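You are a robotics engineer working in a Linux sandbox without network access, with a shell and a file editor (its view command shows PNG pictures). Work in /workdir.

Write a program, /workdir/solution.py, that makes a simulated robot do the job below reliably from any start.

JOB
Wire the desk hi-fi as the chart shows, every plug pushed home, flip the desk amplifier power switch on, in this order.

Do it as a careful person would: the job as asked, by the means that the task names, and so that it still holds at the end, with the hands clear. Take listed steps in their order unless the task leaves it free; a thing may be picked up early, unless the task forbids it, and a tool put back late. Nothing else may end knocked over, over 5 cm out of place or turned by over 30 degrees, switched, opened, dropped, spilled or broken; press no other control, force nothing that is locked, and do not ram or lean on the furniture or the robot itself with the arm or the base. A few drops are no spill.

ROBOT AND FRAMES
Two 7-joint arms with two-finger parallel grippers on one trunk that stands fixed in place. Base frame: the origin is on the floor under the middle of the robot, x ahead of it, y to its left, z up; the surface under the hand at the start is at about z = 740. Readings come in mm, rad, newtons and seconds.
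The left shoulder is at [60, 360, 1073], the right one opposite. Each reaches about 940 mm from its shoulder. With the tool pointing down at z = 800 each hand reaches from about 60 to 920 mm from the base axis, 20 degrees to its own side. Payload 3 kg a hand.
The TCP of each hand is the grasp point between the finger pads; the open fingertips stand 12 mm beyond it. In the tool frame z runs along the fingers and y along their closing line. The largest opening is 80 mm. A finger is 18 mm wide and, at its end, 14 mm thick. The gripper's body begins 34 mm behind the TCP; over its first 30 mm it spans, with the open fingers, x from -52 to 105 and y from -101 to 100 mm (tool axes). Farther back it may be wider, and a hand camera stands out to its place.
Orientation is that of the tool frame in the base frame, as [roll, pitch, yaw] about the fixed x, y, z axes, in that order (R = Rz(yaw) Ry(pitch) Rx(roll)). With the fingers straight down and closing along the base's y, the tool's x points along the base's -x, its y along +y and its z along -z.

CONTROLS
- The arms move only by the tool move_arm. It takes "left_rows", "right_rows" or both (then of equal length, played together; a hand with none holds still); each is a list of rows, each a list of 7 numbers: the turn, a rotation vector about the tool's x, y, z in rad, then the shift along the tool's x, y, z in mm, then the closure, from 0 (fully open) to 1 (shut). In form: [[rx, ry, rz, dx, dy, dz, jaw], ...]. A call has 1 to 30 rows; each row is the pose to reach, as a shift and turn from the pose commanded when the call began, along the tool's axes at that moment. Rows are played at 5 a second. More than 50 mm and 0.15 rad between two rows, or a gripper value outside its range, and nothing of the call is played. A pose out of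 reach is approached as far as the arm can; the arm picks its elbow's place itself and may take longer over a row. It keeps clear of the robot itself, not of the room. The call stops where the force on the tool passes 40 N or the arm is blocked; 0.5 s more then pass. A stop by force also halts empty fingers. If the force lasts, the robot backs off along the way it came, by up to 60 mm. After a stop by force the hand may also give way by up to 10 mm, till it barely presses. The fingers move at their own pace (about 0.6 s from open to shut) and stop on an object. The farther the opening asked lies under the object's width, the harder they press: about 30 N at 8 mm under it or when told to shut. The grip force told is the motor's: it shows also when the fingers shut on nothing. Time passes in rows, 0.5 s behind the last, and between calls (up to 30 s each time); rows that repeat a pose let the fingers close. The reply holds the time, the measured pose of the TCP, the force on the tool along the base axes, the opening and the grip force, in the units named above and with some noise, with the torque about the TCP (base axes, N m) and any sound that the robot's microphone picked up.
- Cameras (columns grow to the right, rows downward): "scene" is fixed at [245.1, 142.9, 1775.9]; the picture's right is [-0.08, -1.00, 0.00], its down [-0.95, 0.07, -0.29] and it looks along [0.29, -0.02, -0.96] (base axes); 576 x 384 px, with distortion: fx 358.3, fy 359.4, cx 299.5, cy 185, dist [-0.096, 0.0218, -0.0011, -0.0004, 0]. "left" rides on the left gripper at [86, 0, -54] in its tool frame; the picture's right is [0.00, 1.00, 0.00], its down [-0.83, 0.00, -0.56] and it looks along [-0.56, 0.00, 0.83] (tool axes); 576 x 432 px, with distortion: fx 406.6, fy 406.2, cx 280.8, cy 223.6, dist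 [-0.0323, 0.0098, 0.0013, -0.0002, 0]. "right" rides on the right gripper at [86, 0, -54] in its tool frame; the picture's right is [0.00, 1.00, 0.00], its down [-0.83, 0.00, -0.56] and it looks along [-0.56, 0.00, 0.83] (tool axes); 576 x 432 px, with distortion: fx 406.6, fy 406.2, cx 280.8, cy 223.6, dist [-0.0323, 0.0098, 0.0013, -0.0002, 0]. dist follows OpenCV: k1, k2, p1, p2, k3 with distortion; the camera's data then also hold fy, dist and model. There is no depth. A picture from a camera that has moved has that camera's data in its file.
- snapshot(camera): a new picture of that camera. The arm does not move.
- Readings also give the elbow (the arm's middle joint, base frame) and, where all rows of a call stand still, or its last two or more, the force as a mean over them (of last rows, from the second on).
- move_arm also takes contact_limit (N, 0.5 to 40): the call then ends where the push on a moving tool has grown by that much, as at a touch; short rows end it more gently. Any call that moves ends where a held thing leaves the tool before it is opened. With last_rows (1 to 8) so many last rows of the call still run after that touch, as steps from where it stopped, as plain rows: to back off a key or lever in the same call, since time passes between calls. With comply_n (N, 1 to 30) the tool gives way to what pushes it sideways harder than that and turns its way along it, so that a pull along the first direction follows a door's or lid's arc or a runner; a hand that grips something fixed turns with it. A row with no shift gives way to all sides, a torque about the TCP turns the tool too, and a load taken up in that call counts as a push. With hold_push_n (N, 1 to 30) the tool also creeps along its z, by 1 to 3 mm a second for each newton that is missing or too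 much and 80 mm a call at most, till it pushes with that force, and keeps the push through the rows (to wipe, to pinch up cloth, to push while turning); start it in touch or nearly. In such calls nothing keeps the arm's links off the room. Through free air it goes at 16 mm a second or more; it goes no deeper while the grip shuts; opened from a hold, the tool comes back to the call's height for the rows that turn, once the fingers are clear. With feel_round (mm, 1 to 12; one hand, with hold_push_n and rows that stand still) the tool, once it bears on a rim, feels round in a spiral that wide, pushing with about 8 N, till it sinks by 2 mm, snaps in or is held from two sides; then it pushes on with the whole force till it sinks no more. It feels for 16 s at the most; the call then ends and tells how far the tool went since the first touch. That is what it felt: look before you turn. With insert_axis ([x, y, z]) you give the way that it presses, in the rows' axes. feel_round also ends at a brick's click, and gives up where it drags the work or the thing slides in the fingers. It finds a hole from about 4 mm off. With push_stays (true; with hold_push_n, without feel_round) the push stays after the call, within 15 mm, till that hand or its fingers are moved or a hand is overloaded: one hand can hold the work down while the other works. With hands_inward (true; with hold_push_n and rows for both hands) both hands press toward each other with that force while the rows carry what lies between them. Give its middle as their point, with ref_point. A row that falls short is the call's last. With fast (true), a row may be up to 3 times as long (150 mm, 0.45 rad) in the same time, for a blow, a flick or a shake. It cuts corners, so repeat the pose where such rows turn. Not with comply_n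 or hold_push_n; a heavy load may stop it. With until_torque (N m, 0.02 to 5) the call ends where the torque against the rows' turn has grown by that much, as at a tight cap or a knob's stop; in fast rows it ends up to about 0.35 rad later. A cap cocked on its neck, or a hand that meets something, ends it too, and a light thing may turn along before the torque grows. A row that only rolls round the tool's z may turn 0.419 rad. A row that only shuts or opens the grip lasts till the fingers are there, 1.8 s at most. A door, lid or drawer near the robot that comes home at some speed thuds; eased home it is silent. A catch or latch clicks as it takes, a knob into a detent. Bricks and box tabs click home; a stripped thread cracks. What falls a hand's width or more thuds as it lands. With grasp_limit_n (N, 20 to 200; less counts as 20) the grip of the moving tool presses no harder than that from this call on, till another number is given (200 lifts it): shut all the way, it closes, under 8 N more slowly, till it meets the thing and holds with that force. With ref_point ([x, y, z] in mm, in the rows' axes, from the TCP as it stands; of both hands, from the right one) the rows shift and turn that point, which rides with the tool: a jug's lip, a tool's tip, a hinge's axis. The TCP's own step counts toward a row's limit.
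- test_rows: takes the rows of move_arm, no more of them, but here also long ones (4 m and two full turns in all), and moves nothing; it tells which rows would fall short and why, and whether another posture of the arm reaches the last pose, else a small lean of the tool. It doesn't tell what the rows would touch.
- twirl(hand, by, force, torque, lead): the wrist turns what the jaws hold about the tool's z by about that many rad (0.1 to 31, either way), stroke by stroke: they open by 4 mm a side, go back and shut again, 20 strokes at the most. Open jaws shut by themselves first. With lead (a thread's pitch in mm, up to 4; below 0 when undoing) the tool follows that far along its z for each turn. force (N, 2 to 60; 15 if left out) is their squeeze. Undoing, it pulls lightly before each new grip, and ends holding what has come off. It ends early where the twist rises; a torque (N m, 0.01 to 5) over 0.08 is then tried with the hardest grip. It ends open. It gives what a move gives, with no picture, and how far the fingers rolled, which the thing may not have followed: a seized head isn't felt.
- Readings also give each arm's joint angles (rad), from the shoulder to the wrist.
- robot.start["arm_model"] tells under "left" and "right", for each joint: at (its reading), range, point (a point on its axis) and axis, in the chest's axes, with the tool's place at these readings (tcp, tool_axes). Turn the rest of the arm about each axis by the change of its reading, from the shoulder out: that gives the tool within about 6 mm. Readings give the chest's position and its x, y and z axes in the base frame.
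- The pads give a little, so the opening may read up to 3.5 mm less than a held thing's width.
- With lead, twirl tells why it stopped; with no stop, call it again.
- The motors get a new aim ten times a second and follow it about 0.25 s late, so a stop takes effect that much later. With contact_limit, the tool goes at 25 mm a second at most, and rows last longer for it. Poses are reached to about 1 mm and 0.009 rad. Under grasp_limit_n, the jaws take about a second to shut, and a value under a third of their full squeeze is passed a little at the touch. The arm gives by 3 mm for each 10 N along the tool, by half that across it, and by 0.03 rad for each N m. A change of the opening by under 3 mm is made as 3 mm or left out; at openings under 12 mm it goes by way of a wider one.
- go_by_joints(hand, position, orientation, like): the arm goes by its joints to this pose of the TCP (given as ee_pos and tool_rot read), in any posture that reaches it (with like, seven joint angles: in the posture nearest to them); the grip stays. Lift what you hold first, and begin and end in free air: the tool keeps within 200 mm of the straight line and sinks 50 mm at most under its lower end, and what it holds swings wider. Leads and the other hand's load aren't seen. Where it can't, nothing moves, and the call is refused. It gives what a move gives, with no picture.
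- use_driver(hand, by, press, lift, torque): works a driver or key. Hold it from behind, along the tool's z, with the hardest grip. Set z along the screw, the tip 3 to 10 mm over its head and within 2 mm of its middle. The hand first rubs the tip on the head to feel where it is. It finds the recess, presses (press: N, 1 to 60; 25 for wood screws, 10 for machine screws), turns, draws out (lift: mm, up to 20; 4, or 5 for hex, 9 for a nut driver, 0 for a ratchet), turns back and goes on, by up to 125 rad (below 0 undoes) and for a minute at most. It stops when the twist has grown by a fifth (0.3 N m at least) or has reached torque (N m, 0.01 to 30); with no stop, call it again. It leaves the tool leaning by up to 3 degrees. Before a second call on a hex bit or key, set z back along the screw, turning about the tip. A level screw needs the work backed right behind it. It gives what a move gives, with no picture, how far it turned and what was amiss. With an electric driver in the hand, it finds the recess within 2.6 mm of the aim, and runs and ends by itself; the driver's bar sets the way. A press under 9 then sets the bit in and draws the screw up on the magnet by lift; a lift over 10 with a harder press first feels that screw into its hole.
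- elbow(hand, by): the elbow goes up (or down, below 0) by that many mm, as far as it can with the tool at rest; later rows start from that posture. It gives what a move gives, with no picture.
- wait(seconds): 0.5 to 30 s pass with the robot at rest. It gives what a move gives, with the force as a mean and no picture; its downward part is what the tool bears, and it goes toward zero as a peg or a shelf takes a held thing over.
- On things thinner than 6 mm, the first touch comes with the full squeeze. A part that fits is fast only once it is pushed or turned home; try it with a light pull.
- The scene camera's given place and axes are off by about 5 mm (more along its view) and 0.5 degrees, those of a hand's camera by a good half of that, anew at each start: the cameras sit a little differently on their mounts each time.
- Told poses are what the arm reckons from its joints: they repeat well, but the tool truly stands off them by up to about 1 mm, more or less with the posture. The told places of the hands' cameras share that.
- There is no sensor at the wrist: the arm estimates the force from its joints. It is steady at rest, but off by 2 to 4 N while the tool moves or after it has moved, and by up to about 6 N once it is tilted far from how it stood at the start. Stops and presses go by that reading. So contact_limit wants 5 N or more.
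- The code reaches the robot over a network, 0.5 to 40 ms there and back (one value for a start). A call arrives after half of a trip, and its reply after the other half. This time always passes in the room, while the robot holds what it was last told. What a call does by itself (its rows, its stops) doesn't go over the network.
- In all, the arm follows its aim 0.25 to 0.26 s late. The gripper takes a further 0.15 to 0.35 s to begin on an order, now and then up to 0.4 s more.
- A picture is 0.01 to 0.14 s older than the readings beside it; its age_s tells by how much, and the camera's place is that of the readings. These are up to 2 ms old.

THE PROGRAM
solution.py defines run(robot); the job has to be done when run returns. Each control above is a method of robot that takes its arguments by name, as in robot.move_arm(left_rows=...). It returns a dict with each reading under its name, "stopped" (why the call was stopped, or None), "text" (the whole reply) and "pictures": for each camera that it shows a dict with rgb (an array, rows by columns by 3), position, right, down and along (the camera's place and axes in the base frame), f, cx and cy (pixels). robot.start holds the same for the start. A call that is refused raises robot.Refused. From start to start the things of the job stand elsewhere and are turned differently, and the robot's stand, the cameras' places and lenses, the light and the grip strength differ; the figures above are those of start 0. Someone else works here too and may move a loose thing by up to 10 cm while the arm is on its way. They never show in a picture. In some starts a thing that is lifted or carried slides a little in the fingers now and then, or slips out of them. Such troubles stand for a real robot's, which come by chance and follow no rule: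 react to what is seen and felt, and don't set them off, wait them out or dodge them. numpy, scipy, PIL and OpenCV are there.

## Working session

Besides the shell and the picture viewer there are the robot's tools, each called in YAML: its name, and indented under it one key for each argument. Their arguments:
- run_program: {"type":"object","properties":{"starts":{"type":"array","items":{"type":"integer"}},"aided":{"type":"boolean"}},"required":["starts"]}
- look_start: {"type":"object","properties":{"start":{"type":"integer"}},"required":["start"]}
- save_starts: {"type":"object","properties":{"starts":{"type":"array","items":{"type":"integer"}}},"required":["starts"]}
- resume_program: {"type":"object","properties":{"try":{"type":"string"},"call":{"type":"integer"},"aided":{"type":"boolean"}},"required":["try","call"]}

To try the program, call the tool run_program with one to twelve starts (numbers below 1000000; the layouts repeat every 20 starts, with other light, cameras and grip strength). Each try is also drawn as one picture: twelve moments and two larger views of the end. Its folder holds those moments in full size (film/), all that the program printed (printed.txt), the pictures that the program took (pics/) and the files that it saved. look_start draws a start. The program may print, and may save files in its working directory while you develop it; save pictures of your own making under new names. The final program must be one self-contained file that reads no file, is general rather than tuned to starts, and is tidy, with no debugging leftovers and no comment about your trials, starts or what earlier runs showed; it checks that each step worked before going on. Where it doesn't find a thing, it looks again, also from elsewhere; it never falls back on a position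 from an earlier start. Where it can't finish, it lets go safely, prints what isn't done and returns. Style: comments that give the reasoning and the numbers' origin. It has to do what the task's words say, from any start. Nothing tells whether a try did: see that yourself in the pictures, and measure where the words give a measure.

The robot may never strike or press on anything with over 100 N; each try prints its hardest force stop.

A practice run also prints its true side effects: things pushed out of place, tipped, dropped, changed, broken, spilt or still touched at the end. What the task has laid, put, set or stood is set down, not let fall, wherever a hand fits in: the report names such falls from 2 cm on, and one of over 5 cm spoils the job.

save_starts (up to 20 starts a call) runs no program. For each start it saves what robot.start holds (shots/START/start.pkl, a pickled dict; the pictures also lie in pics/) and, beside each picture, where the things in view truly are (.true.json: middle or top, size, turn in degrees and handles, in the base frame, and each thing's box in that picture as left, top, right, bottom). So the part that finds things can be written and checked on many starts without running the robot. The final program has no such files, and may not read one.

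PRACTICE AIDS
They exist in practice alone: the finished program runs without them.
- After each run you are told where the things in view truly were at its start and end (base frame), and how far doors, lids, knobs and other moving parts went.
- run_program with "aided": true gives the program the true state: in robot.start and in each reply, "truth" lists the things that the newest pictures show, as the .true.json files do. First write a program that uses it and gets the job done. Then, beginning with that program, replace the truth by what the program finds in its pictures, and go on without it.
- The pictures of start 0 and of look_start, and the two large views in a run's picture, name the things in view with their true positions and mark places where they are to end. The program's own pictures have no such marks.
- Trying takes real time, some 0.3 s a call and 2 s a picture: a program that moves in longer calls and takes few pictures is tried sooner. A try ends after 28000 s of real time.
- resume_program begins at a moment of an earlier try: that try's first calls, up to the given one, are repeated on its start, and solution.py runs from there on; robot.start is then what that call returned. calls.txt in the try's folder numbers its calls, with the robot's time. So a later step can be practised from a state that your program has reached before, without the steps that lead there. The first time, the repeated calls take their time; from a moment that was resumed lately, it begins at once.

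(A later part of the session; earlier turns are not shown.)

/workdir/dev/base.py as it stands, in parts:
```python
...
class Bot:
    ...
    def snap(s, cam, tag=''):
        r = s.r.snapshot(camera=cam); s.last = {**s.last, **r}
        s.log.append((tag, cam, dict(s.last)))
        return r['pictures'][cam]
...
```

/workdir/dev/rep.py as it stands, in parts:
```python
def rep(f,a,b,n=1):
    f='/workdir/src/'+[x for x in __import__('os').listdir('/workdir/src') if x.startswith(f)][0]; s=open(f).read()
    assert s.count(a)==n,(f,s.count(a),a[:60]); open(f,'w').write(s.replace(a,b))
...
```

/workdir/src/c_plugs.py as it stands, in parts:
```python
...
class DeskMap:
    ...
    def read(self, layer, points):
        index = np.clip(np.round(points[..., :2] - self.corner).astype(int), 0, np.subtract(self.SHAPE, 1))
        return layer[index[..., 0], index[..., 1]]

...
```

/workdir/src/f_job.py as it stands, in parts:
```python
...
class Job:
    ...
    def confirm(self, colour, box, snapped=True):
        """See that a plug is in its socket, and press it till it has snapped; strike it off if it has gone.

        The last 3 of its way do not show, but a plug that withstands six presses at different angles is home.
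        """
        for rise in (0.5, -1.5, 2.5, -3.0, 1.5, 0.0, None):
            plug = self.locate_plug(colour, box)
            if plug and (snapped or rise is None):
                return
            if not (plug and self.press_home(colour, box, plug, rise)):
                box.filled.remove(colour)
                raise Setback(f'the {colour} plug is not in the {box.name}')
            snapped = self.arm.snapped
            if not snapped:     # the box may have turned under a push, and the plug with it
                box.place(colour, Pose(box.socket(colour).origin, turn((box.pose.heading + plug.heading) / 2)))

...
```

View /workdir/view/a.png

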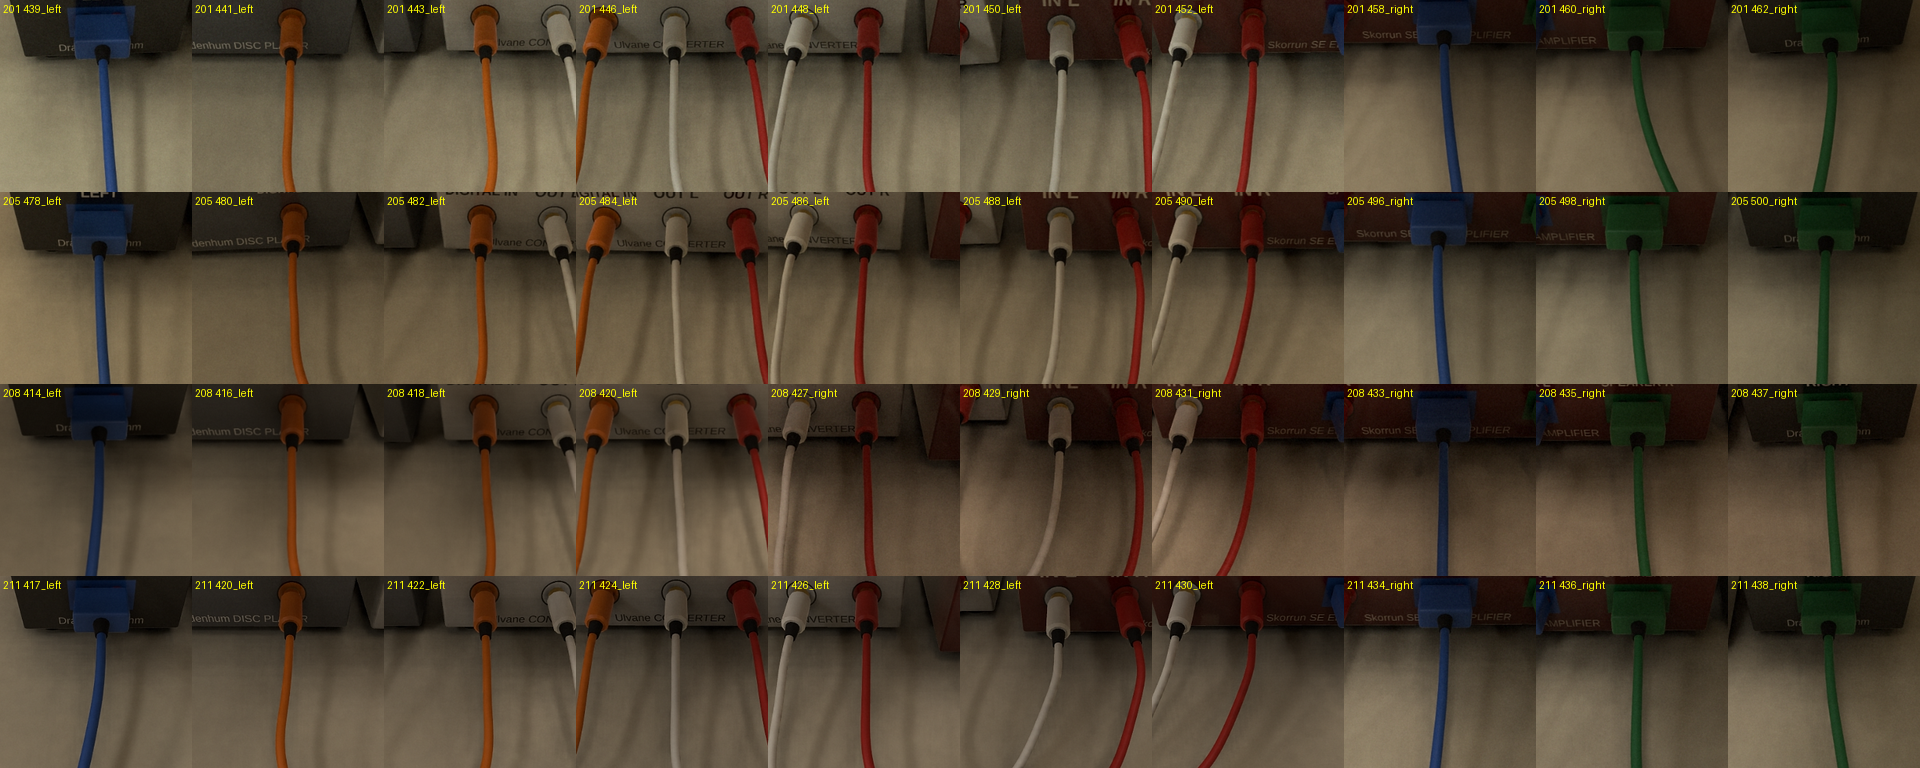

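```bash
cd /workdir; sed -n 325,445p <(cat src/a_head.py src/f_job.py); sed -n 55,150p runs/036_start206/calls.txt | sed 's/ s move_arm/m/; s/ s snapshot/ SNAP/; s/ s test_rows/t/' | tr '\n' ';'; ls runs/036_start206/pics/*.png | sed 's/.*\///' | head -40 | tr '\n' ' '
```

```text
            if plug:
                x, y, _ = plug([KINDS[colour].seat, 0, 0])
                box.place(colour, Pose([x, y, SOCKET_HEIGHT], box.pose.axes))
                return plug
        return box.seat(colour)      # cords hide both; pressing will tell

    # -- moving plugs --------------------------------------------------------------------

    def failures(self, tool):
        """How often a grasp has failed at about this pose."""
        return sum(np.less(distances(failed, tool), (6, 0.16)).all() for failed in self.failed_grasps)

    def choose_grasp(self, desk, colour, plug, box):
        """The best grasp that a hand reaches, shunning those that have failed; else None."""
        def cost(grasp):
            return grasp.cost + 15 * self.failures(grasp.tool)

        # Reach depends on the hand's turn, so only the best grasp of each is asked about.
        grasps = sorted(plan_grasps(desk, colour, plug, box.seat(colour)), key=cost, reverse=True)
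        grasps = sorted({(*grasp.tool.axes[:, 2].round(3), grasp.firm): grasp for grasp in grasps}.values(), key=cost)
        at_socket = tool_pose(box.socket(colour)([-20, 0, 8]), box.pose.heading, KINDS[colour].tilt)
        for firm, arm, grasp in itertools.product((True, False), (self.arm, self.other_arm), grasps):
            poses = [grasp.tool.shifted(45 * UP), grasp.tool] + [at_socket] * firm
            if (grasp.firm or not firm) and self.use(arm).reaches(*poses):
                return grasp._replace(firm=firm)
        return None

    def take(self, colour, plug, grasp):
        """Grasp a lying plug; gives its pose in the tool frame, and whether the fingers got right down."""
        arm, kind, tool = self.arm, KINDS[colour], grasp.tool
        arm.travel(self.boxes, tool.shifted(UP * (HOVER - tool.origin[2])), max(grasp.opening, 40))
        # The plug may have been moved meanwhile. From here its side shows better than from
        # above, but a raised plug looks further ahead than it is.
        seen = fit_plug(arm.view(), colour, plug, (8, 4, 0, 6, 0), (1, 0.7, 1, 3, 1), doubts=(2, 3, 1, 5, 1))
        # If it is missed twice in one place, it has stayed there, under a cord or on its side.
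        if not seen and distances(plug, self.missed_plug)[0] > 15:
            self.missed_plug = plug
            raise Setback(f'the {colour} plug does not show where it was')
        x, y, _ = plug.inverse()((seen or plug).origin)
        shift = plug.axes @ [np.clip(x, -2, 1), y, 0]
        placed, tool = plug.shifted(shift), tool.shifted(shift)
        arm.jaws(grasp.opening)
        self.failed_grasps.append(tool)
        if tool([0, 0, 12.2])[2] + arm.lower(tool) > DESK + 12:
            raise Setback(f'the fingers met something above the {colour} plug')
        arm.grip(0)
        # The pads give, so a plug reads up to 3.5 under its width.
        if not kind.width - 4 < arm.opening < kind.width + 1:
            arm.grip(grasp.opening)
            raise Setback(f'the fingers did not close squarely on the {colour} plug')
        self.failed_grasps.pop()
        self.loose[colour].remove(plug)
        along = (placed.origin - arm.pose.origin) @ ahead(arm.pose.heading)
        x, y, _ = arm.pose.origin + along * ahead(arm.pose.heading)
        held = arm.pose.inverse() @ Pose([x, y, LYING], turn(arm.pose.heading))
        arm.load, self.picked_at = [held(part) for part in plug_parts(kind)], arm.pose
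        return held, arm.pose.origin[2] < tool.origin[2] + 2

    def lift(self, height, covered):
        """Up to a height, first backing out from under a cord, a box's edge or a plug in it."""
        arm = self.arm
        points = hand_points(arm.opening, arm.load)
        for back in (30, 50) if covered else (0, 15, 30, 50):
            out = arm.pose.shifted(-back * ahead(arm.pose.heading) + UP * min(back, 5))
            rise = between(out, out.shifted(UP * (height - out.origin[2])), np.linspace(0, 1, 8))
            if clearance(self.boxes, np.array([pose(points) for pose in rise])).min() > 4:
                break
        arm.carry(*[out] * (back > 0), rise[-1], limit=6.5)

    def set_down(self, tool):
        """Lay the held plug on the desk and let go of it."""
        arm = self.arm
        if arm.pose.origin[2] > tool.origin[2] + 15:
            arm.travel(self.boxes, tool.shifted(30 * UP))
        arm.lower(tool.shifted(UP))
        arm.release()
        arm.withdraw(self.boxes, HOVER)

    def drag(self, desk, colour, plug, box):
        """Draw a plug to a free spot by its cord, under any that lie over it; False if there is no way."""
        drags = sorted(plan_drags(desk, colour, plug, box.seat(colour)), key=lambda drag: self.failures(drag[1]))
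        for arm, (opening, pinch, *way) in itertools.product((self.arm, self.other_arm), drags):
            if self.use(arm).reaches(pinch.shifted(45 * UP), pinch, *way):
                break
        else:
            return False
        arm.travel(self.boxes, pinch.shifted(UP * (HOVER - pinch.origin[2])), opening)
        self.failed_grasps.append(pinch)
        if arm.lower(pinch) > 3:
            raise Setback(f'the fingers met something above the {colour} cord')
        arm.grip(0)
        if arm.opening < 0.4:
            raise Setback(f'the fingers missed the {colour} cord')
        self.loose[colour].clear()
        arm.carry(*way)
        self.failed_grasps.pop()
        self.set_down(way[-1].shifted(-4 * UP))
        return True

    # -- plugging in ---------------------------------------------------------------------

    def measure_hold(self, colour, box, held, aside):
        """The plug's pose in the fingers, seen before its socket against the desk; None if hidden.

        The plug points down here, its tip still some 10 over the cords that hang from sockets.
        """
        arm, socket = self.arm, box.socket(colour)
        x = min(socket.origin[0], self.face_x(socket.origin) + 10) - 100
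        arm.travel(self.boxes, tool_pose([x, socket.origin[1] + aside, HOVER + 12], socket.heading, -12))
        view = arm.view()
        plug = fit_held_plug(view, colour, view.tool @ held)
        return plug and view.tool.inverse() @ plug

    def feel_in(self, kind, home, rise, beyond):
        """Bring the held plug's pin to its hole, aiming `rise` higher, and push, to `beyond` past home at most.

        Tells whether it went in; if not, the hand backs off.
        """
        def gap():
            return (home.origin - arm.pose.origin) @ inward

55 81.8m;56 82.7m;57 85.2m;58 87.0m;59 88.5m;60 88.5 SNAP;61 93.0m;62 98.5m;63 98.5t;64 101.7m;65 101.7 SNAP;66 102.2t;67 104.7m;68 104.7 SNAP;69 106.9m;70 106.9 SNAP;71 108.7m;72 110.0m;73 111.7m;74 113.0m;75 114.7m;76 117.3m;77 118.3 s elbow;78 120.8m;79 120.8 SNAP;80 123.8m;81 124.8m;82 127.4m;83 144.5m;84 145.4m;85 146.4m;86 147.3m;87 148.2m;88 149.1m;89 150.1m;90 152.2m;91 153.9m;92 155.7m;93 155.8 SNAP;94 155.9t;95 160.2m;96 162.9m;97 162.9 SNAP;98 163.5t;99 166.2m;100 166.3 SNAP;101 168.0m;102 168.0 SNAP;103 169.8m;104 171.1m;105 172.8m;106 174.3m;107 176.1m;108 177.8m;109 179.5m;110 181.2m;111 183.8m;112 187.4m;113 187.4 SNAP;114 190.4m;115 191.4m;116 194.8m;117 195.7m;118 196.6m;119 197.5m;120 198.4m;121 199.3m;122 200.3m;123 201.2m;124 203.3m;125 205.1m;126 206.4m;127 206.4 SNAP;128 210.7m;129 216.4m;130 216.5t;131 220.0m;132 220.0 SNAP;133 220.6t;134 223.1m;135 223.2 SNAP;136 225.7m;137 225.7 SNAP;138 227.3m;139 228.6m;140 230.3m;141 231.7m;142 233.0m;143 234.3m;144 235.6m;145 237.3m;146 240.1m;147 241.4 s elbow;148 244.2m;149 244.2 SNAP;150 247.1m;000_left.png 000_right.png 000_scene.png 002_right.png 004_left.png 007_left.png 009_right.png 014_left.png 017_left.png 021_left.png 026_right.png 029_right.png 033_right.png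 035_right.png 052_right.png 072_right.png 079_left.png 083_left.png 085_left.png 096_left.png 113_left.png 118_left.png 121_left.png 123_left.png 136_left.png 152_left.png 158_right.png 161_right.png 163_right.png 177_right.png 192_right.png 198_left.png 204_right.png 206_right.png 216_right.png 230_right.png 237_left.png 240_left.png 243_left.png 245_left.png 
```

```bash
cd /workdir; cat src/e_arm.py
```

```text
# ---------------------------------------------------------------------------------------
# Moving
# ---------------------------------------------------------------------------------------

GIVE = 0.4      # mm that the arm yields to each N of a level push


class Setback(Exception):
    """A step did not work; the hand is got clear, and the job goes on with a new look."""


class Snag(Setback):
    """A carried lead pulls on something."""


class Arm:
    """One arm with its gripper and camera."""

    def __init__(self, robot, side):
        self.robot, self.side, self.reading = robot, side, robot.start
        self.sign = 1 if side == 'left' else -1
        self.shoulder = np.add(robot.start['chest position'], robot.start['arm_model'][side]['point'][0])[:2]
        self.asked = self.opening
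        told = robot.start['pictures'][side]
        axes = np.array([told['right'], told['down'], told['along']], float).T
        self.mount = self.told_mount = self.pose.inverse() @ Pose(told['position'], axes)
        self.hue = None         # of the desk, as this camera shows it
        self.load = ()          # points of the held plug in the tool frame
        self.snapped = False    # whether a snap or click has been heard since this was last cleared
        self.tugged = False     # likewise, whether something has held the hand back

    @property
    def pose(self):
        return Pose(self.reading[self.side + '_ee_pos'],
                    Rotation.from_euler('xyz', self.reading[self.side + '_tool_rot']).as_matrix())

    @property
    def opening(self):
        return float(self.reading[self.side + '_opening'])

    @property
    def force(self):
        return np.array(self.reading[self.side + '_ft_force'], float)

    @property
    def squeezes(self):
        return self.reading[self.side + '_grasp_force'] > 5

    @property
    def joints(self):
        return np.array(self.reading[self.side + '_joint angles'], float)

    def rows(self, start, poses):
        steps = [start.inverse() @ pose for pose in poses]
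        closure = float(np.clip(1 - self.asked / 80, 0, 1))
        return [[*Rotation.from_matrix(step.axes).as_rotvec().tolist(), *step.origin.tolist(), closure]
                for step in steps]

    def play(self, rows, **options):
        self.reading = self.robot.move_arm(**{self.side + '_rows': rows}, **options)
        self.snapped |= bool(re.search(r'heard:.*(snap|click)', self.reading['text']))
        if 'left the tool' in (self.reading['stopped'] or ''):
            self.load = ()
        return self.reading['stopped']

    def move(self, *poses, step=45.0, touch=None):
        """Go through the poses, easing into each, at `step` mm a row at most.

        With touch (N) the move ends at a contact and tells so; other stops are setbacks.
        """
        start = last = self.pose
        path = []
        for pose in poses:
            shift, turning = distances(last, pose)
            shares = np.linspace(0, 1, 2 + int(1.5 * max(shift / step, turning / 0.14)))[1:]
            path += between(last, pose, shares if touch else shares * shares * (3 - 2 * shares))
            last = pose
        path += [last] * (not touch)       # a picture may be 0.14 s old, so end at rest
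        while path:
            part, path = path[:30], path[30:]
            stopped = self.play(self.rows(start, part), **({'contact_limit': touch} if touch else {}))
            if stopped and touch and 'force' in stopped:
                return True
            if stopped:
                raise Setback(stopped)
            start = part[-1]
        shift, turning = distances(self.pose, last)
        if shift > 12 or turning > 0.1:
            raise Setback(f'the {self.side} hand fell short of its aim')
        return False

    def travel(self, boxes, goal, opening=None):
        """Go to a pose by a way that keeps the hand and its load off the boxes."""
        if not len(self.load) and self.pose.origin[2] < DESK + 120 and goal.origin[2] > DESK + 150:
            self.withdraw(boxes, DESK + 190)
        self.raise_elbow()
        self.asked = self.asked if opening is None else opening
        points = np.vstack([hand_points(self.opening, self.load), hand_points(max(self.asked, self.opening))])
        way = route(boxes, self.pose, goal, points)
        if len(self.load):
            self.carry(*way)
        else:       # slowly among the boxes, in case one is not where it was seen
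            self.move(*way, step=45.0 if min(self.pose.origin[2], goal.origin[2]) > DESK + 220 else 25.0)

    def catches(self, *poses, limit):
        """Move by feel; tells whether something held the hand back. Free, it reads within 4 of nothing."""
        resting = float(np.clip(self.force[2], 0, 3))       # on the desk; that comes off as the hand rises
        caught = self.move(*poses, step=20.0, touch=limit + resting) or self.force[2] < -6
        self.tugged |= caught
        return caught

    def carry(self, *poses, limit=9.0):
        """Move a lead. The lightest box slides from 12 on, and its front lifts from 8."""
        if self.catches(*poses, limit=limit):
            raise Snag('the lead has caught on something')

    def withdraw(self, boxes, height):
        """Rise from among the cords with open jaws.

        A cord can catch on the ledge above a pad; it comes off when the hand sinks and the jaws open wide.
        """
        low = self.pose
        for back, opening in ((4, None), (15, 50), (40, 35), (0, 70), (25, PINCH_OPENING)):
            if opening:
                self.lower(low)
                if clearance(boxes, low(hand_points(opening))) > 0:
                    self.grip(opening)
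            high = low.shifted(UP * (height - low.origin[2]) - back * ahead(low.heading))
            # Leaning high up near the shoulder, the arm folds to its limit and swings its elbow out.
            upright = tool_pose(high.origin, low.heading, 5)
            way = np.array([pose(hand_points(self.opening)) for pose in between(low, upright, np.linspace(0.1, 1, 10))])
            straightens = height > DESK + 150 and clearance(boxes, way).min() > 10
            if not self.catches(upright if straightens else high, limit=6.0):
                return
        self.lower(low)
        raise Setback(f'the {self.side} hand is caught in a cord')

    def raise_elbow(self):
        """Left alone, the elbow drifts outwards from move to move, and a wall stands 420 beside a speaker."""
        x, y = self.pose.origin[:2] - self.shoulder
        if abs((self.reading[self.side + '_elbow'][:2] - self.shoulder) @ [-y, x]) > 80 * np.hypot(x, y):
            self.reading = self.robot.elbow(hand=self.side, by=300)

    def unwind(self, goal):
        """Go by joints to a pose high up, in the posture of the start, if the arm needs that.

        Over many moves its joints wind up; and an elbow bent past straight (0.47 rad) does not bend back.
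        """
        like = np.array(self.robot.start[self.side + '_joint angles'])
        wound = abs(self.joints - like)[[0, 2, 4]].max() > 0.9 or self.joints[3] < 0.5
        if wound and self.pose.origin[2] > DESK + 220:
            self.reading = self.robot.go_by_joints(
                hand=self.side, position=goal.origin.tolist(), like=like.tolist(),
                orientation=Rotation.from_matrix(goal.axes).as_euler('xyz').tolist())

    def reaches(self, *poses):
        """test_rows also counts on a wrist turned over, which the arm does not find on its way.

        Without that, the arm model lets the fingers lean outwards by 27 on the desk at 460
        from the shoulder, and by 0.08 less for each mm nearer, 0.09 more for each mm higher.
        """
        for pose in poses:
            outwards = pose.origin[:2] - self.shoulder
            reach = np.linalg.norm(outwards)
            lean = np.degrees(np.arcsin(pose.axes[:2, 2] @ outwards / reach))
            if lean > 27 + 0.08 * (reach - 460) + 0.09 * (pose.origin[2] - DESK - 15):
                return False
        text = self.robot.test_rows(**{self.side + '_rows': self.rows(self.pose, poses)})['text']
        return text.startswith('every row is in reach')

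    def jaws(self, opening):
        """Work the jaws alone; the rows outlast their delay (0.75 s) and their travel."""
        self.asked = opening
        stopped = self.play(self.rows(self.pose, [self.pose] * 4))
        if stopped and 'left the tool' not in stopped:      # that is told also of a plug that was only brushed
            raise Setback(stopped)

    def grip(self, opening):
        """Work the jaws among cords: by steps of 4, rising off whatever a fingertip rides up on.

        A cord wedged under a fingertip at full speed throws the hand up with over 100 N.
        """
        free, step = self.force[2], np.copysign(4, opening - self.opening)
        for part in np.arange(max(self.opening + step, 12), max(opening, 12), step):     # no small steps under 12
            self.jaws(part)
            if self.force[2] - free > 4:
                self.rise_off(free)
            elif self.opening > part + 1.5:     # they have met the plug
                break
        self.jaws(opening)

    def release(self, on_desk=True):
        self.load = ()
        (self.grip if on_desk else self.jaws)(max(self.opening + 13, PINCH_OPENING))

    def rise_off(self, free):
        """Rise till the hand bears on nothing; `free` is the upward force read then."""
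        for _ in range(5):
            self.move(self.pose.shifted(UP * (0.8 + 0.3 * max(self.force[2] - free, 0))))       # it gives 0.3 mm per N
            if self.force[2] - free < 3.5:
                return

    def lower(self, goal):
        """Go down to a pose, the last 18 mm by feel; tells how far above it the hand ended."""
        if self.pose.origin[2] > goal.origin[2] + 19:
            self.move(goal.shifted(18 * UP), step=20.0)
        free = self.force[2]
        if self.move(goal, step=5.0, touch=6.0) or self.force[2] - free > 3.5:
            self.rise_off(free)
        return self.pose.origin[2] - goal.origin[2]

    def push(self, inward, way, free, height):
        """Push in short steps till something snaps or clicks, then ease off.

        The hand goes no further than `way`, and pushes no harder than 28 over `free`: plugs
        and switches take 25 at most. A plug jams when it is cocked by 5, and the hand sinks
        as it pushes. So each step makes for `height` and gives way to side forces.
        """
        def beyond(force, limit):
            return force - np.clip(force, -limit, limit)

        start, left = self.pose.origin, np.cross(UP, inward)
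        for _ in range(50):
            force, rest = self.force - free, way - (self.pose.origin - start) @ inward
            if self.snapped or -force @ inward > 28 or rest < 0.5:
                break
            rise = np.clip(height - self.pose.origin[2], -2, 2) + GIVE * beyond(force[2], 6)
            try:
                self.move(self.pose.shifted(min(2.0, rest + 0.5, GIVE * (31 + force @ inward)) * inward
                                            + rise * UP + GIVE * beyond(force @ left, 2.5) * left))
            except Setback:
                if not self.snapped:        # the jolt of the snap itself can stop the arm
                    raise
        self.move(self.pose.shifted(0.8 * GIVE * ((self.force - free) @ inward) * inward))

    def view(self):
        picture = self.robot.snapshot(camera=self.side)['pictures'][self.side]
        return View(picture, self.pose, self.mount, self.opening, self.hue)
```

```bash
cd /workdir; sed -n 215,345p runs/036_start206/calls.txt | sed 's/ s move_arm/m/; s/ s snapshot/ SNAP/; s/ s test_rows/t/' | tr '\n' ';'; echo; cat > /tmp/all.py <<'EOF'
import sys,glob
from PIL import Image, ImageDraw
d=sys.argv[1]; a,b=int(sys.argv[2]),int(sys.argv[3])
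fs=[f for f in sorted(glob.glob(f'/workdir/runs/{d}/pics/*.png')) if a<=int(f.split('/')[-1].split('_')[0])<=b]
W,H,C=240,180,8
out=Image.new('RGB',(W*C,H*((len(fs)+C-1)//C)))
for i,f in enumerate(fs):
    im=Image.open(f).convert('RGB').rotate(180).resize((W,H),Image.LANCZOS).point(lambda v:min(255,int(v*1.4)))
    ImageDraw.Draw(im).text((3,3),f.split('/')[-1][:-4],fill=(255,255,0))
    out.paste(im,(i%C*W,i//C*H))
out.save('/workdir/view/a.png'); print(len(fs))
EOF
python3 /tmp/all.py 036_start206 75 380
```

```text
215 371.2m;216 372.5m;217 373.9m;218 375.2m;219 376.9m;220 379.5m;221 380.7 s elbow;222 384.3m;223 384.3 SNAP;224 387.2m;225 388.4m;226 391.6m;227 392.6m;228 393.5m;229 394.4m;230 395.3m;231 396.2m;232 397.2m;233 398.1m;234 399.6m;235 401.3m;236 403.1m;237 403.2 SNAP;238 403.3t;239 407.6m;240 409.9m;241 409.9 SNAP;242 410.3t;243 412.8m;244 412.8 SNAP;245 415.6m;246 415.6 SNAP;247 417.3m;248 418.7m;249 420.4m;250 421.7m;251 423.0m;252 424.3m;253 425.7m;254 427.2m;255 430.8m;256 431.8 s elbow;257 434.5m;258 434.5 SNAP;259 437.5m;260 438.6m;261 440.8m;262 447.6m;263 448.5m;264 449.4m;265 450.3m;266 451.2m;267 452.1m;268 453.9m;269 455.6m;270 457.4m;271 457.4 SNAP;272 457.5t;273 461.8m;274 466.1m;275 466.1 SNAP;276 466.5t;277 470.4m;278 470.4 SNAP;279 472.2m;280 472.2 SNAP;281 473.6m;282 474.9m;283 476.6m;284 477.9m;285 479.3m;286 480.6m;287 481.9m;288 483.6m;289 485.7m;290 488.2m;291 493.6m;292 497.0m;293 497.0t;294 499.1m;295 499.1 SNAP;296 501.4m;297 501.4t;298 503.9m;299 503.9 SNAP;300 504.4t;301 506.9m;302 507.0 SNAP;303 508.9m;304 508.9 SNAP;305 510.3m;306 511.6m;307 513.3m;308 514.6m;309 516.0m;310 517.3m;311 518.6m;312 520.3m;313 522.0m;314 524.7m;315 525.5 s elbow;316 527.6m;317 527.6 SNAP;318 530.2m;319 531.2m;320 534.2m;321 535.1m;322 536.0m;323 536.9m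;324 537.8m;325 538.8m;326 539.7m;327 540.6m;328 541.5m;329 542.4m;330 543.4m;331 544.3m;332 545.2m;333 548.2m;334 549.9m;335 551.4m;336 551.4 SNAP;337 551.6t;338 555.8m;339 557.9m;340 557.9 SNAP;341 558.4t;342 561.0m;343 561.0 SNAP;344 562.5m;345 562.6 SNAP;
40
```

View /workdir/view/a.png

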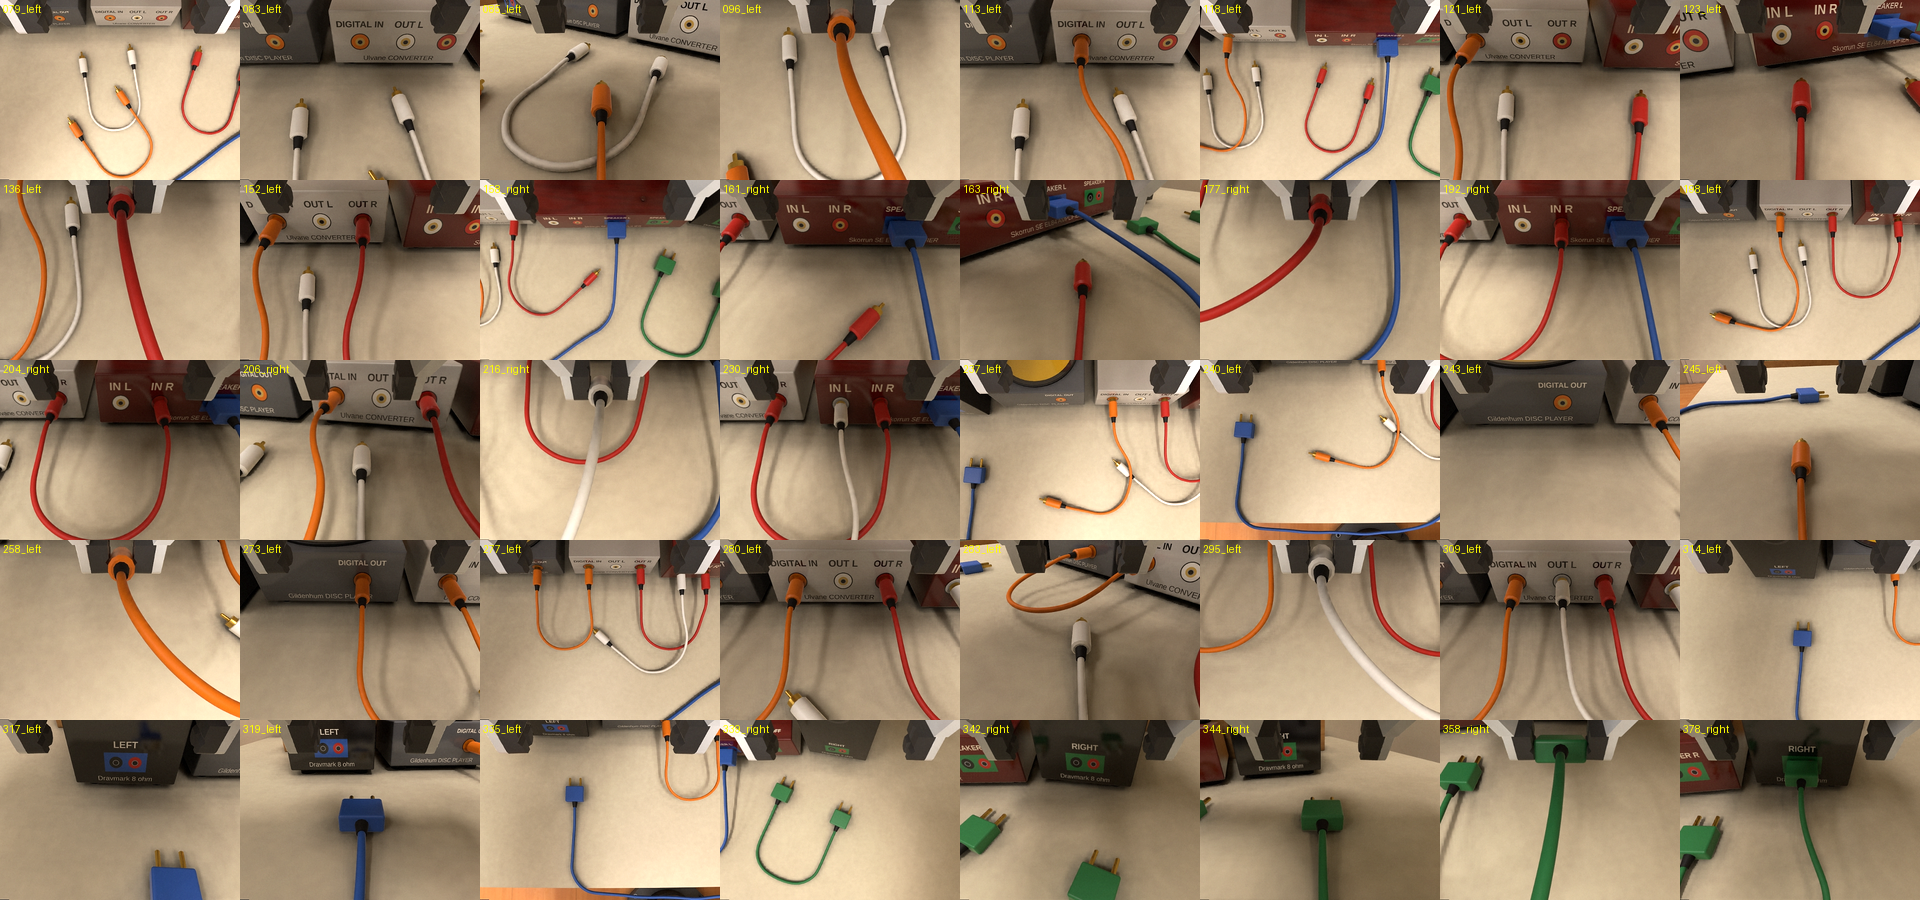

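```bash
cd /workdir; cat > /tmp/p21.py <<'EOF'
exec(open('/workdir/dev/rep.py').read())
rep('f',"""            if plug and (snapped or rise is None):
                return
""","""            if plug and snapped:
                return
            if plug and rise is None:
                print(f'The {colour} plug goes no further into the {box.name}, but was not heard to snap.')
                return
""")
EOF
python3 /tmp/p21.py; cat src/b_see.py
```

```text
# ---------------------------------------------------------------------------------------
# Seeing
# ---------------------------------------------------------------------------------------

def to_pixels(picture, points):
    """Points in the camera's frame -> column and row, by OpenCV's lens model."""
    depth = np.maximum(points[..., 2], 1.0)
    x, y = points[..., 0] / depth, points[..., 1] / depth
    k1, k2, p1, p2, k3 = picture.get('dist', np.zeros(5))
    r2 = np.minimum(x * x + y * y, 2.0)
    gain = 1 + r2 * (k1 + r2 * (k2 + r2 * k3))
    u = x * gain + 2 * p1 * x * y + p2 * (r2 + 2 * x * x)
    v = y * gain + p1 * (r2 + 2 * y * y) + 2 * p2 * x * y
    return np.stack([picture['f'] * u + picture['cx'],
                     picture.get('fy', picture['f']) * v + picture['cy']], -1)


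def sample(image, pixels):
    """The image at fractional pixels; NaN outside it."""
    flat = pixels.reshape(-1, 2).astype(np.float32)
    rows = np.resize(flat, (-(-len(flat) // 1024), 1024, 2))    # remap limits each side
    values = cv2.remap(image, rows, None, cv2.INTER_LINEAR, borderValue=[np.nan] * 4)
    channels = image.shape[2:]
    return values.reshape(-1, *channels)[:len(flat)].reshape(*pixels.shape[:-1], *channels)


def search(score, spans, steps):
    """The best parameters within +-spans, and their score: a full grid, then finer ones."""
    steps = np.array(steps, float)
    trials = grid(*[np.arange(-span, span + step / 2, step) for span, step in zip(spans, steps)])
    for _ in range(5):
        scores = score(trials)
        best = trials[scores.argmax()]
        steps = steps / 2
        trials = best + grid(*[(0, -1, 1)] * len(steps)) * steps
    return best, float(scores.max())


def finger_points(opening, side):
    """Corners of one finger in the tool frame: 14 thick at the pad, 26 from 20 behind the TCP."""
    return np.array([(x, side * (opening / 2 + y), z) for x in (-8.75, 8.75)
                     for z, thickness in ((12.2, 14), (-5, 15), (-20, 26), (-34, 26))
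                     for y in (0, thickness)])


def pad_edges(opening):
    """Points on the outline of the black finger pads, their tangents, and the pads' middles."""
    # Straight pieces of one pad's outline, y counted from its gripping face; point counts.
    pieces = [((6.3, 1.5, 11.71), (6.3, 8.0, 11.71), 8), ((8.75, 9.38, 8.5), (8.75, 9.43, -4.5), 8),
              ((7.0, 8.03, -5.7), (-6.0, 8.08, -5.7), 8), ((-9.32, 0.26, 5.5), (-9.32, 0.26, 9.0), 3),
              ((-5.5, 0.26, 12.56), (-3.0, 0.26, 12.56), 3)]
    points = np.vstack([np.linspace(a, b, n) for a, b, n in pieces]) + [0, opening / 2, 0]
    tangents = np.vstack([np.tile(np.subtract(b, a), (n, 1)) for a, b, n in pieces])
    middles = np.tile([0, opening / 2 + 4, 3], (len(points), 1))
    return [np.vstack([part, part * [1, -1, 1]]) for part in (points, tangents, middles)]


def image_normals(project, points, tangents):
    along = project(points + 0.01 * tangents) - project(points)
    return along[..., ::-1] * [1, -1] / np.linalg.norm(along, axis=-1, keepdims=True)


def calibrate_mount(picture, told, opening):
    """The camera's true pose in the tool frame, from the pads against the desk; else None.

    The told mount is off by some 3 mm and 0.25 degrees, too much for a 4.5 mm hole.
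    """
    def mount(error):
        return Pose(told.origin + error[:3], Rotation.from_rotvec(error[3:]).as_matrix() @ told.axes)

    def project(points, error=np.zeros(6)):
        return to_pixels(picture, mount(error).inverse()(points))

    def contrast(pixels, reach):
        return np.nan_to_num(sample(grey, pixels + reach * normals) - sample(grey, pixels - reach * normals))

    grey = cv2.GaussianBlur(picture['rgb'].mean(2, dtype=np.float32), (0, 0), 0.8)
    points, tangents, middles = pad_edges(opening)
    normals = image_normals(project, points, tangents)
    normals *= np.sign(((project(points) - project(middles)) * normals).sum(1))[:, None]
    shift, _ = search(lambda shifts: np.clip(contrast(project(points - shifts[:, None]), 2), -30, 30).sum(1),
                      (10, 10, 10), (0.7, 0.7, 0.7))
    error, spread = np.r_[shift, 0, 0, 0], np.array([3, 3, 3, 0.003, 0.003, 0.003])
    for reach in (4, 2, 2):
        # The edge lies at the middle of the brightness step along each normal.
        offsets = np.arange(-reach, reach + 0.05, 0.1)[:, None]
        steps = contrast(project(points, error) + offsets[..., None] * normals, 1)
        peak = offsets[steps.argmax(0), 0]
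        weights = np.clip(steps - 0.6 * steps.max(0), 0, None) * (abs(offsets - peak) < 2.5) + 1e-9
        edges = project(points, error) + ((weights * offsets).sum(0) / weights.sum(0))[:, None] * normals
        good = (steps.max(0) > 6) & (abs(peak) < reach - 0.05) & (edges[:, 1] < len(grey) - 5)
        fit = least_squares(
            lambda e: np.r_[((project(points, e) - edges) * normals).sum(1)[good] / 0.3, e / spread],
            error, loss='soft_l1', x_scale=spread)
        error = fit.x
    # Good edges fit to 0.15 px; 30 points are both pads' two longest pieces.
    return mount(error) if (abs(fit.fun[:-6]) < 1.5).sum() >= 30 else None


def desk_hue(tones):
    """The hue that most of the light comes in. The desk's is (0.12, -0.26), but for a cast of up to 0.2."""
    hues = grid(np.arange(-0.2, 0.45, 0.03), np.arange(-0.6, 0.05, 0.03))
    votes = np.exp(tones[:, 2]) @ (np.linalg.norm(tones[:, None, :2] - hues, axis=2) < 0.05)
    return hues[(votes * np.exp(-((hues - (0.12, -0.26)) ** 2).sum(1) / 0.08)).argmax()]


class View:
    """A hand camera's picture, with the fingers blanked out (NaN).

    tone holds log(red/green), log(blue/green) and log brightness, each less that of the
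    cream desk, which takes out the light's and the camera's colour cast. hue is the first
    two of the desk, if they are known for this camera.
    """

    def __init__(self, picture, tool, mount, opening, hue=None):
        self.picture, self.tool, self.camera = picture, tool, tool @ mount
        self.rgb = cv2.GaussianBlur(picture['rgb'].astype(np.float32), (0, 0), 0.8)
        log = np.log(self.rgb + 4)
        tone = np.dstack([log[..., 0] - log[..., 1], log[..., 2] - log[..., 1], log.mean(2)])
        near = tone[:len(tone) * 2 // 3:3, ::3].reshape(-1, 3)
        cream = np.linalg.norm(near[:, :2] - (desk_hue(near[::4]) if hue is None else hue), axis=1) < 0.1
        desk = np.median(near[cream] if cream.any() else near, 0)
        self.hue, self.tone = desk[:2], tone - desk
        fingers = np.zeros(log.shape[:2], np.uint8)
        for side in (-1, 1):
            corners = self.project(tool(finger_points(opening + 1, side)))
            cv2.fillConvexPoly(fingers, cv2.convexHull(corners.round().astype(np.int32)), 1)
        self.rgb[fingers > 0] = self.tone[fingers > 0] = np.nan

    def project(self, points):
        return to_pixels(self.picture, self.camera.inverse()(points))

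    def tone_at(self, points):
        return sample(self.tone, self.project(points))

    def cast(self, points, height):
        """Where the lines of sight through points reach that height."""
        rays = np.asarray(points) - self.camera.origin
        return self.camera.origin + rays * ((height - self.camera.origin[2]) / rays[..., 2:])

    def edge_score(self, points, normals, groups):
        """How well outlines (trials x points x 3) lie on colour steps.

        Steps are averaged within each group before taking their size, so that grain cancels,
        and the root keeps one strong edge from outvoting several faint ones.
        """
        pixels = self.project(points)
        steps = np.nan_to_num(sample(self.rgb, pixels + 1.2 * normals) - sample(self.rgb, pixels - 1.2 * normals))
        members = (groups == np.unique(groups)[:, None]).astype(np.float32)
        sizes = members.sum(1)
        means = np.linalg.norm((members / sizes[:, None]) @ steps, axis=-1)
        return np.sqrt(means + 1) @ sizes


def likeness(tone, colour):
    """0..1: how much tones look like that material.

    The bounds lie about half way between the materials' tones: red (1.1, 0), orange
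    (0.55, -0.6), brass (0.17, -0.55), green (-0.7, -0.3), blue (-0.4, 0.7), white
    (-0.04, 0.11, brighter than the desk by 0.2), black (darker than the desk by 1.3).
    """
    red, blue, light = np.moveaxis(np.nan_to_num(tone), -1, 0)
    if colour == 'red':
        return ramp(red, 0.4, 0.7) * ramp(blue, -0.38, -0.22)
    if colour == 'orange':
        return ramp(red, 0.25, 0.4) * ramp(blue, -0.18, -0.33) * ramp(red, 0.95, 0.8)
    if colour == 'brass':
        return ramp(blue, -0.12, -0.3) * ramp(red, 0.45, 0.3) * ramp(red, -0.1, 0.0)
    if colour == 'green':
        return ramp(red, -0.2, -0.4) * ramp(blue, 0.1, -0.05)
    if colour == 'blue':
        return ramp(blue, 0.25, 0.45)
    if colour == 'white':
        return ramp(blue, 0.03, 0.07) * ramp(light, -0.08, 0.08) * ramp(red, -0.25, -0.15)
    return ramp(light, -0.6, -1.0) * ramp(abs(red), 0.55, 0.3)


SOCKET_MISFIT = 0.55       # a true socket stays under this; bare faces and loose plugs are above


def socket_pattern(box_type, colour):
    """A socket's patches as (points in its frame, tone), tones as on the shaded face.

    A phono socket is a coloured ring, 18 across, round a brass one of 10. A speaker socket
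    is a coloured field of 42 x 22 with a black (left) and a red disc of 13.
    """
    paint = {'orange': (0.48, -0.75, -0.68), 'red': (0.9, -0.23, -0.93), 'white': (-0.02, 0.05, 0.05),
             'blue': (-0.37, 0.64, -0.75), 'green': (-0.65, -0.42, -1.0)}[colour]
    if KINDS[colour] is PHONO:
        patches = [(circle(6.8, 6)[:3], paint), (circle(6.8, 6)[3:], paint),
                   (circle(3.0, 4), (0.18, -0.3, -0.4)), ([(14, 0), (-14, 0), (0, -14)], box_type.tone)]
    else:
        patches = [([(18.5, 7), (18.5, -7), (0, 7)], paint), ([(-18.5, 7), (-18.5, -7), (0, -7)], paint),
                   (circle(4.3, 4) - [9.5, 0], (0.75, 0.04, -0.9)), (circle(4.3, 4) + [9.5, 0], (-0.07, 0.08, -1.33)),
                   ([(27, 0), (-27, 0), (12, -16), (-12, -16)], box_type.tone)]
    return [(np.insert(np.array(points, float), 0, 0, axis=1), np.array(tone)) for points, tone in patches]


def socket_misfit(view, box_type, colour, places, axes=np.eye(3)):
    """0..1 for each place: how unlike that socket it looks (NaN if out of sight)."""
    misfits = []
    for points, tone in socket_pattern(box_type, colour):
        seen = view.tone_at(places[:, None] + points @ axes.T).mean(1)
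        # Blur and gloss wash a hue out by up to a third; shade moves the brightness by 0.5.
        spread = np.r_[0.16 + 0.35 * abs(tone[:2]), 0.5]
        misfits.append(1 - np.exp(-0.5 * (((seen - tone) / spread) ** 2).sum(1)))
    return np.mean(misfits, 0)


def find_box(views, name, colours, others):
    """A box's pose to about 5 mm, by these sockets of it in views from afar; else None."""
    box_type = BOX_TYPES[name]
    xs, ys = np.arange(480, 900, 2), np.arange(-640, 760, 2)        # as far as the hands reach
    places = grid(xs, ys, [SOCKET_HEIGHT])
    taken = np.zeros(len(ys), bool)
    for other in others:
        taken |= abs(ys - other.pose.origin[1]) < other.type.width / 2 + 40
    maps = {}
    for colour in colours:
        misfit = np.fmin.reduce([socket_misfit(view, box_type, colour, places) for view in views])
        maps[colour] = np.nan_to_num(misfit, nan=1.0).reshape(len(xs), len(ys))
    least, pose = SOCKET_MISFIT, None
    for heading in range(-12, 13, 2) if len(colours) > 1 else [0]:
        cells = {colour: ahead(heading + 90)[:2] * box_type.sockets[colour] / 2 for colour in colours}
        misfit = np.mean([np.roll(maps[colour], -cells[colour].round().astype(int), (0, 1)) for colour in colours], 0)
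        misfit[:, taken] = 1.0
        i, j = np.unravel_index(misfit.argmin(), misfit.shape)
        if misfit[i, j] < least:
            least, pose = misfit[i, j], Pose([xs[i], ys[j], SOCKET_HEIGHT], turn(heading))
    return pose


def socket_outline(colour):
    """Points, tangents and edge groups of a socket's rings, in its frame."""
    rings = [(0, 2.25), (0, 5), (0, 8.5)] if KINDS[colour] is PHONO else \
        [(y, radius) for y in BANANA.pins for radius in (3.2, 6.5)]
    unit = circle(1, 20)
    points = np.vstack([unit * radius + [y, 0] for y, radius in rings])
    tangents = np.tile(unit[:, ::-1] * [-1, 1], (len(rings), 1))
    return np.insert(points, 0, 0, 1), np.insert(tangents, 0, 0, 1), np.arange(len(points)) // len(unit)


def socket_is_open(view, colour, socket):
    """Whether it shows all round: a phono socket's brass about the dark hole, a speaker socket's red disc.

    An empty socket scores 0.7 or more, a filled one 0.25 or less.
    """
    def ring(radius, y=0.0):
        return view.tone_at(socket(np.insert(circle(radius, 8) + [y, 0], 0, 0, 1)))

    marks = ring(3.6)[:, 2] - np.median(ring(0.8)[:, 2]) if KINDS[colour] is PHONO else ring(4.8, BANANA.pins[0])[:, 0]
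    return np.sort(marks)[1] > 0.45


def along_face(view, box, colour, socket):
    """A socket's frame turned along the shadow's edge, which is seen some 4 before the face's foot."""
    half = box.type.width / 2 - 8
    ys = np.arange(-half, half, 2.5) - box.type.sockets[colour]
    points, left = socket(grid([-4], ys, [FACE_FOOT - SOCKET_HEIGHT])), socket.axes[:, 1]
    normals = image_normals(view.project, points, left)

    def score(trials):
        inward = trials[:, :1] - np.tan(np.radians(trials[:, 1:])) * ys
        return view.edge_score(points + inward[..., None] * socket.axes[:, 0], normals, np.arange(len(ys)) // 10)

    (_, angle), _ = search(score, (6, 14), (0.5, 0.5))
    return Pose(socket.origin, turn(socket.heading + angle))


def measure_socket(view, box, colour):
    """An empty socket's pose, as fitted to its rings and the face's foot; None if not there."""
    def with_place(socket, span):
        points, tangents, groups = socket_outline(colour)
        points, tangents = socket(points), tangents @ socket.axes.T
        normals = image_normals(view.project, points, tangents)
        shift, _ = search(lambda trials: view.edge_score(points + np.insert(trials, 2, 0, 1)[:, None], normals, groups),
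                          (span, span), (0.5, 0.5))
        return socket.shifted(np.r_[shift, 0])

    socket = box.socket(colour)
    shifts = grid(np.arange(-30, 31), np.arange(-30, 31), [0])
    misfit = np.nan_to_num(socket_misfit(view, box.type, colour, socket.origin + shifts, socket.axes), nan=1.0)
    misfit += 0.01 * np.maximum(np.linalg.norm(shifts, axis=1) - 16, 0)     # the next socket is 42 away
    if misfit.min() > SOCKET_MISFIT:
        return None
    socket = with_place(socket.shifted(shifts[misfit.argmin()]), 3.5)
    socket = with_place(along_face(view, box, colour, socket), 1.0)
    return socket if socket_is_open(view, colour, socket) else None
```

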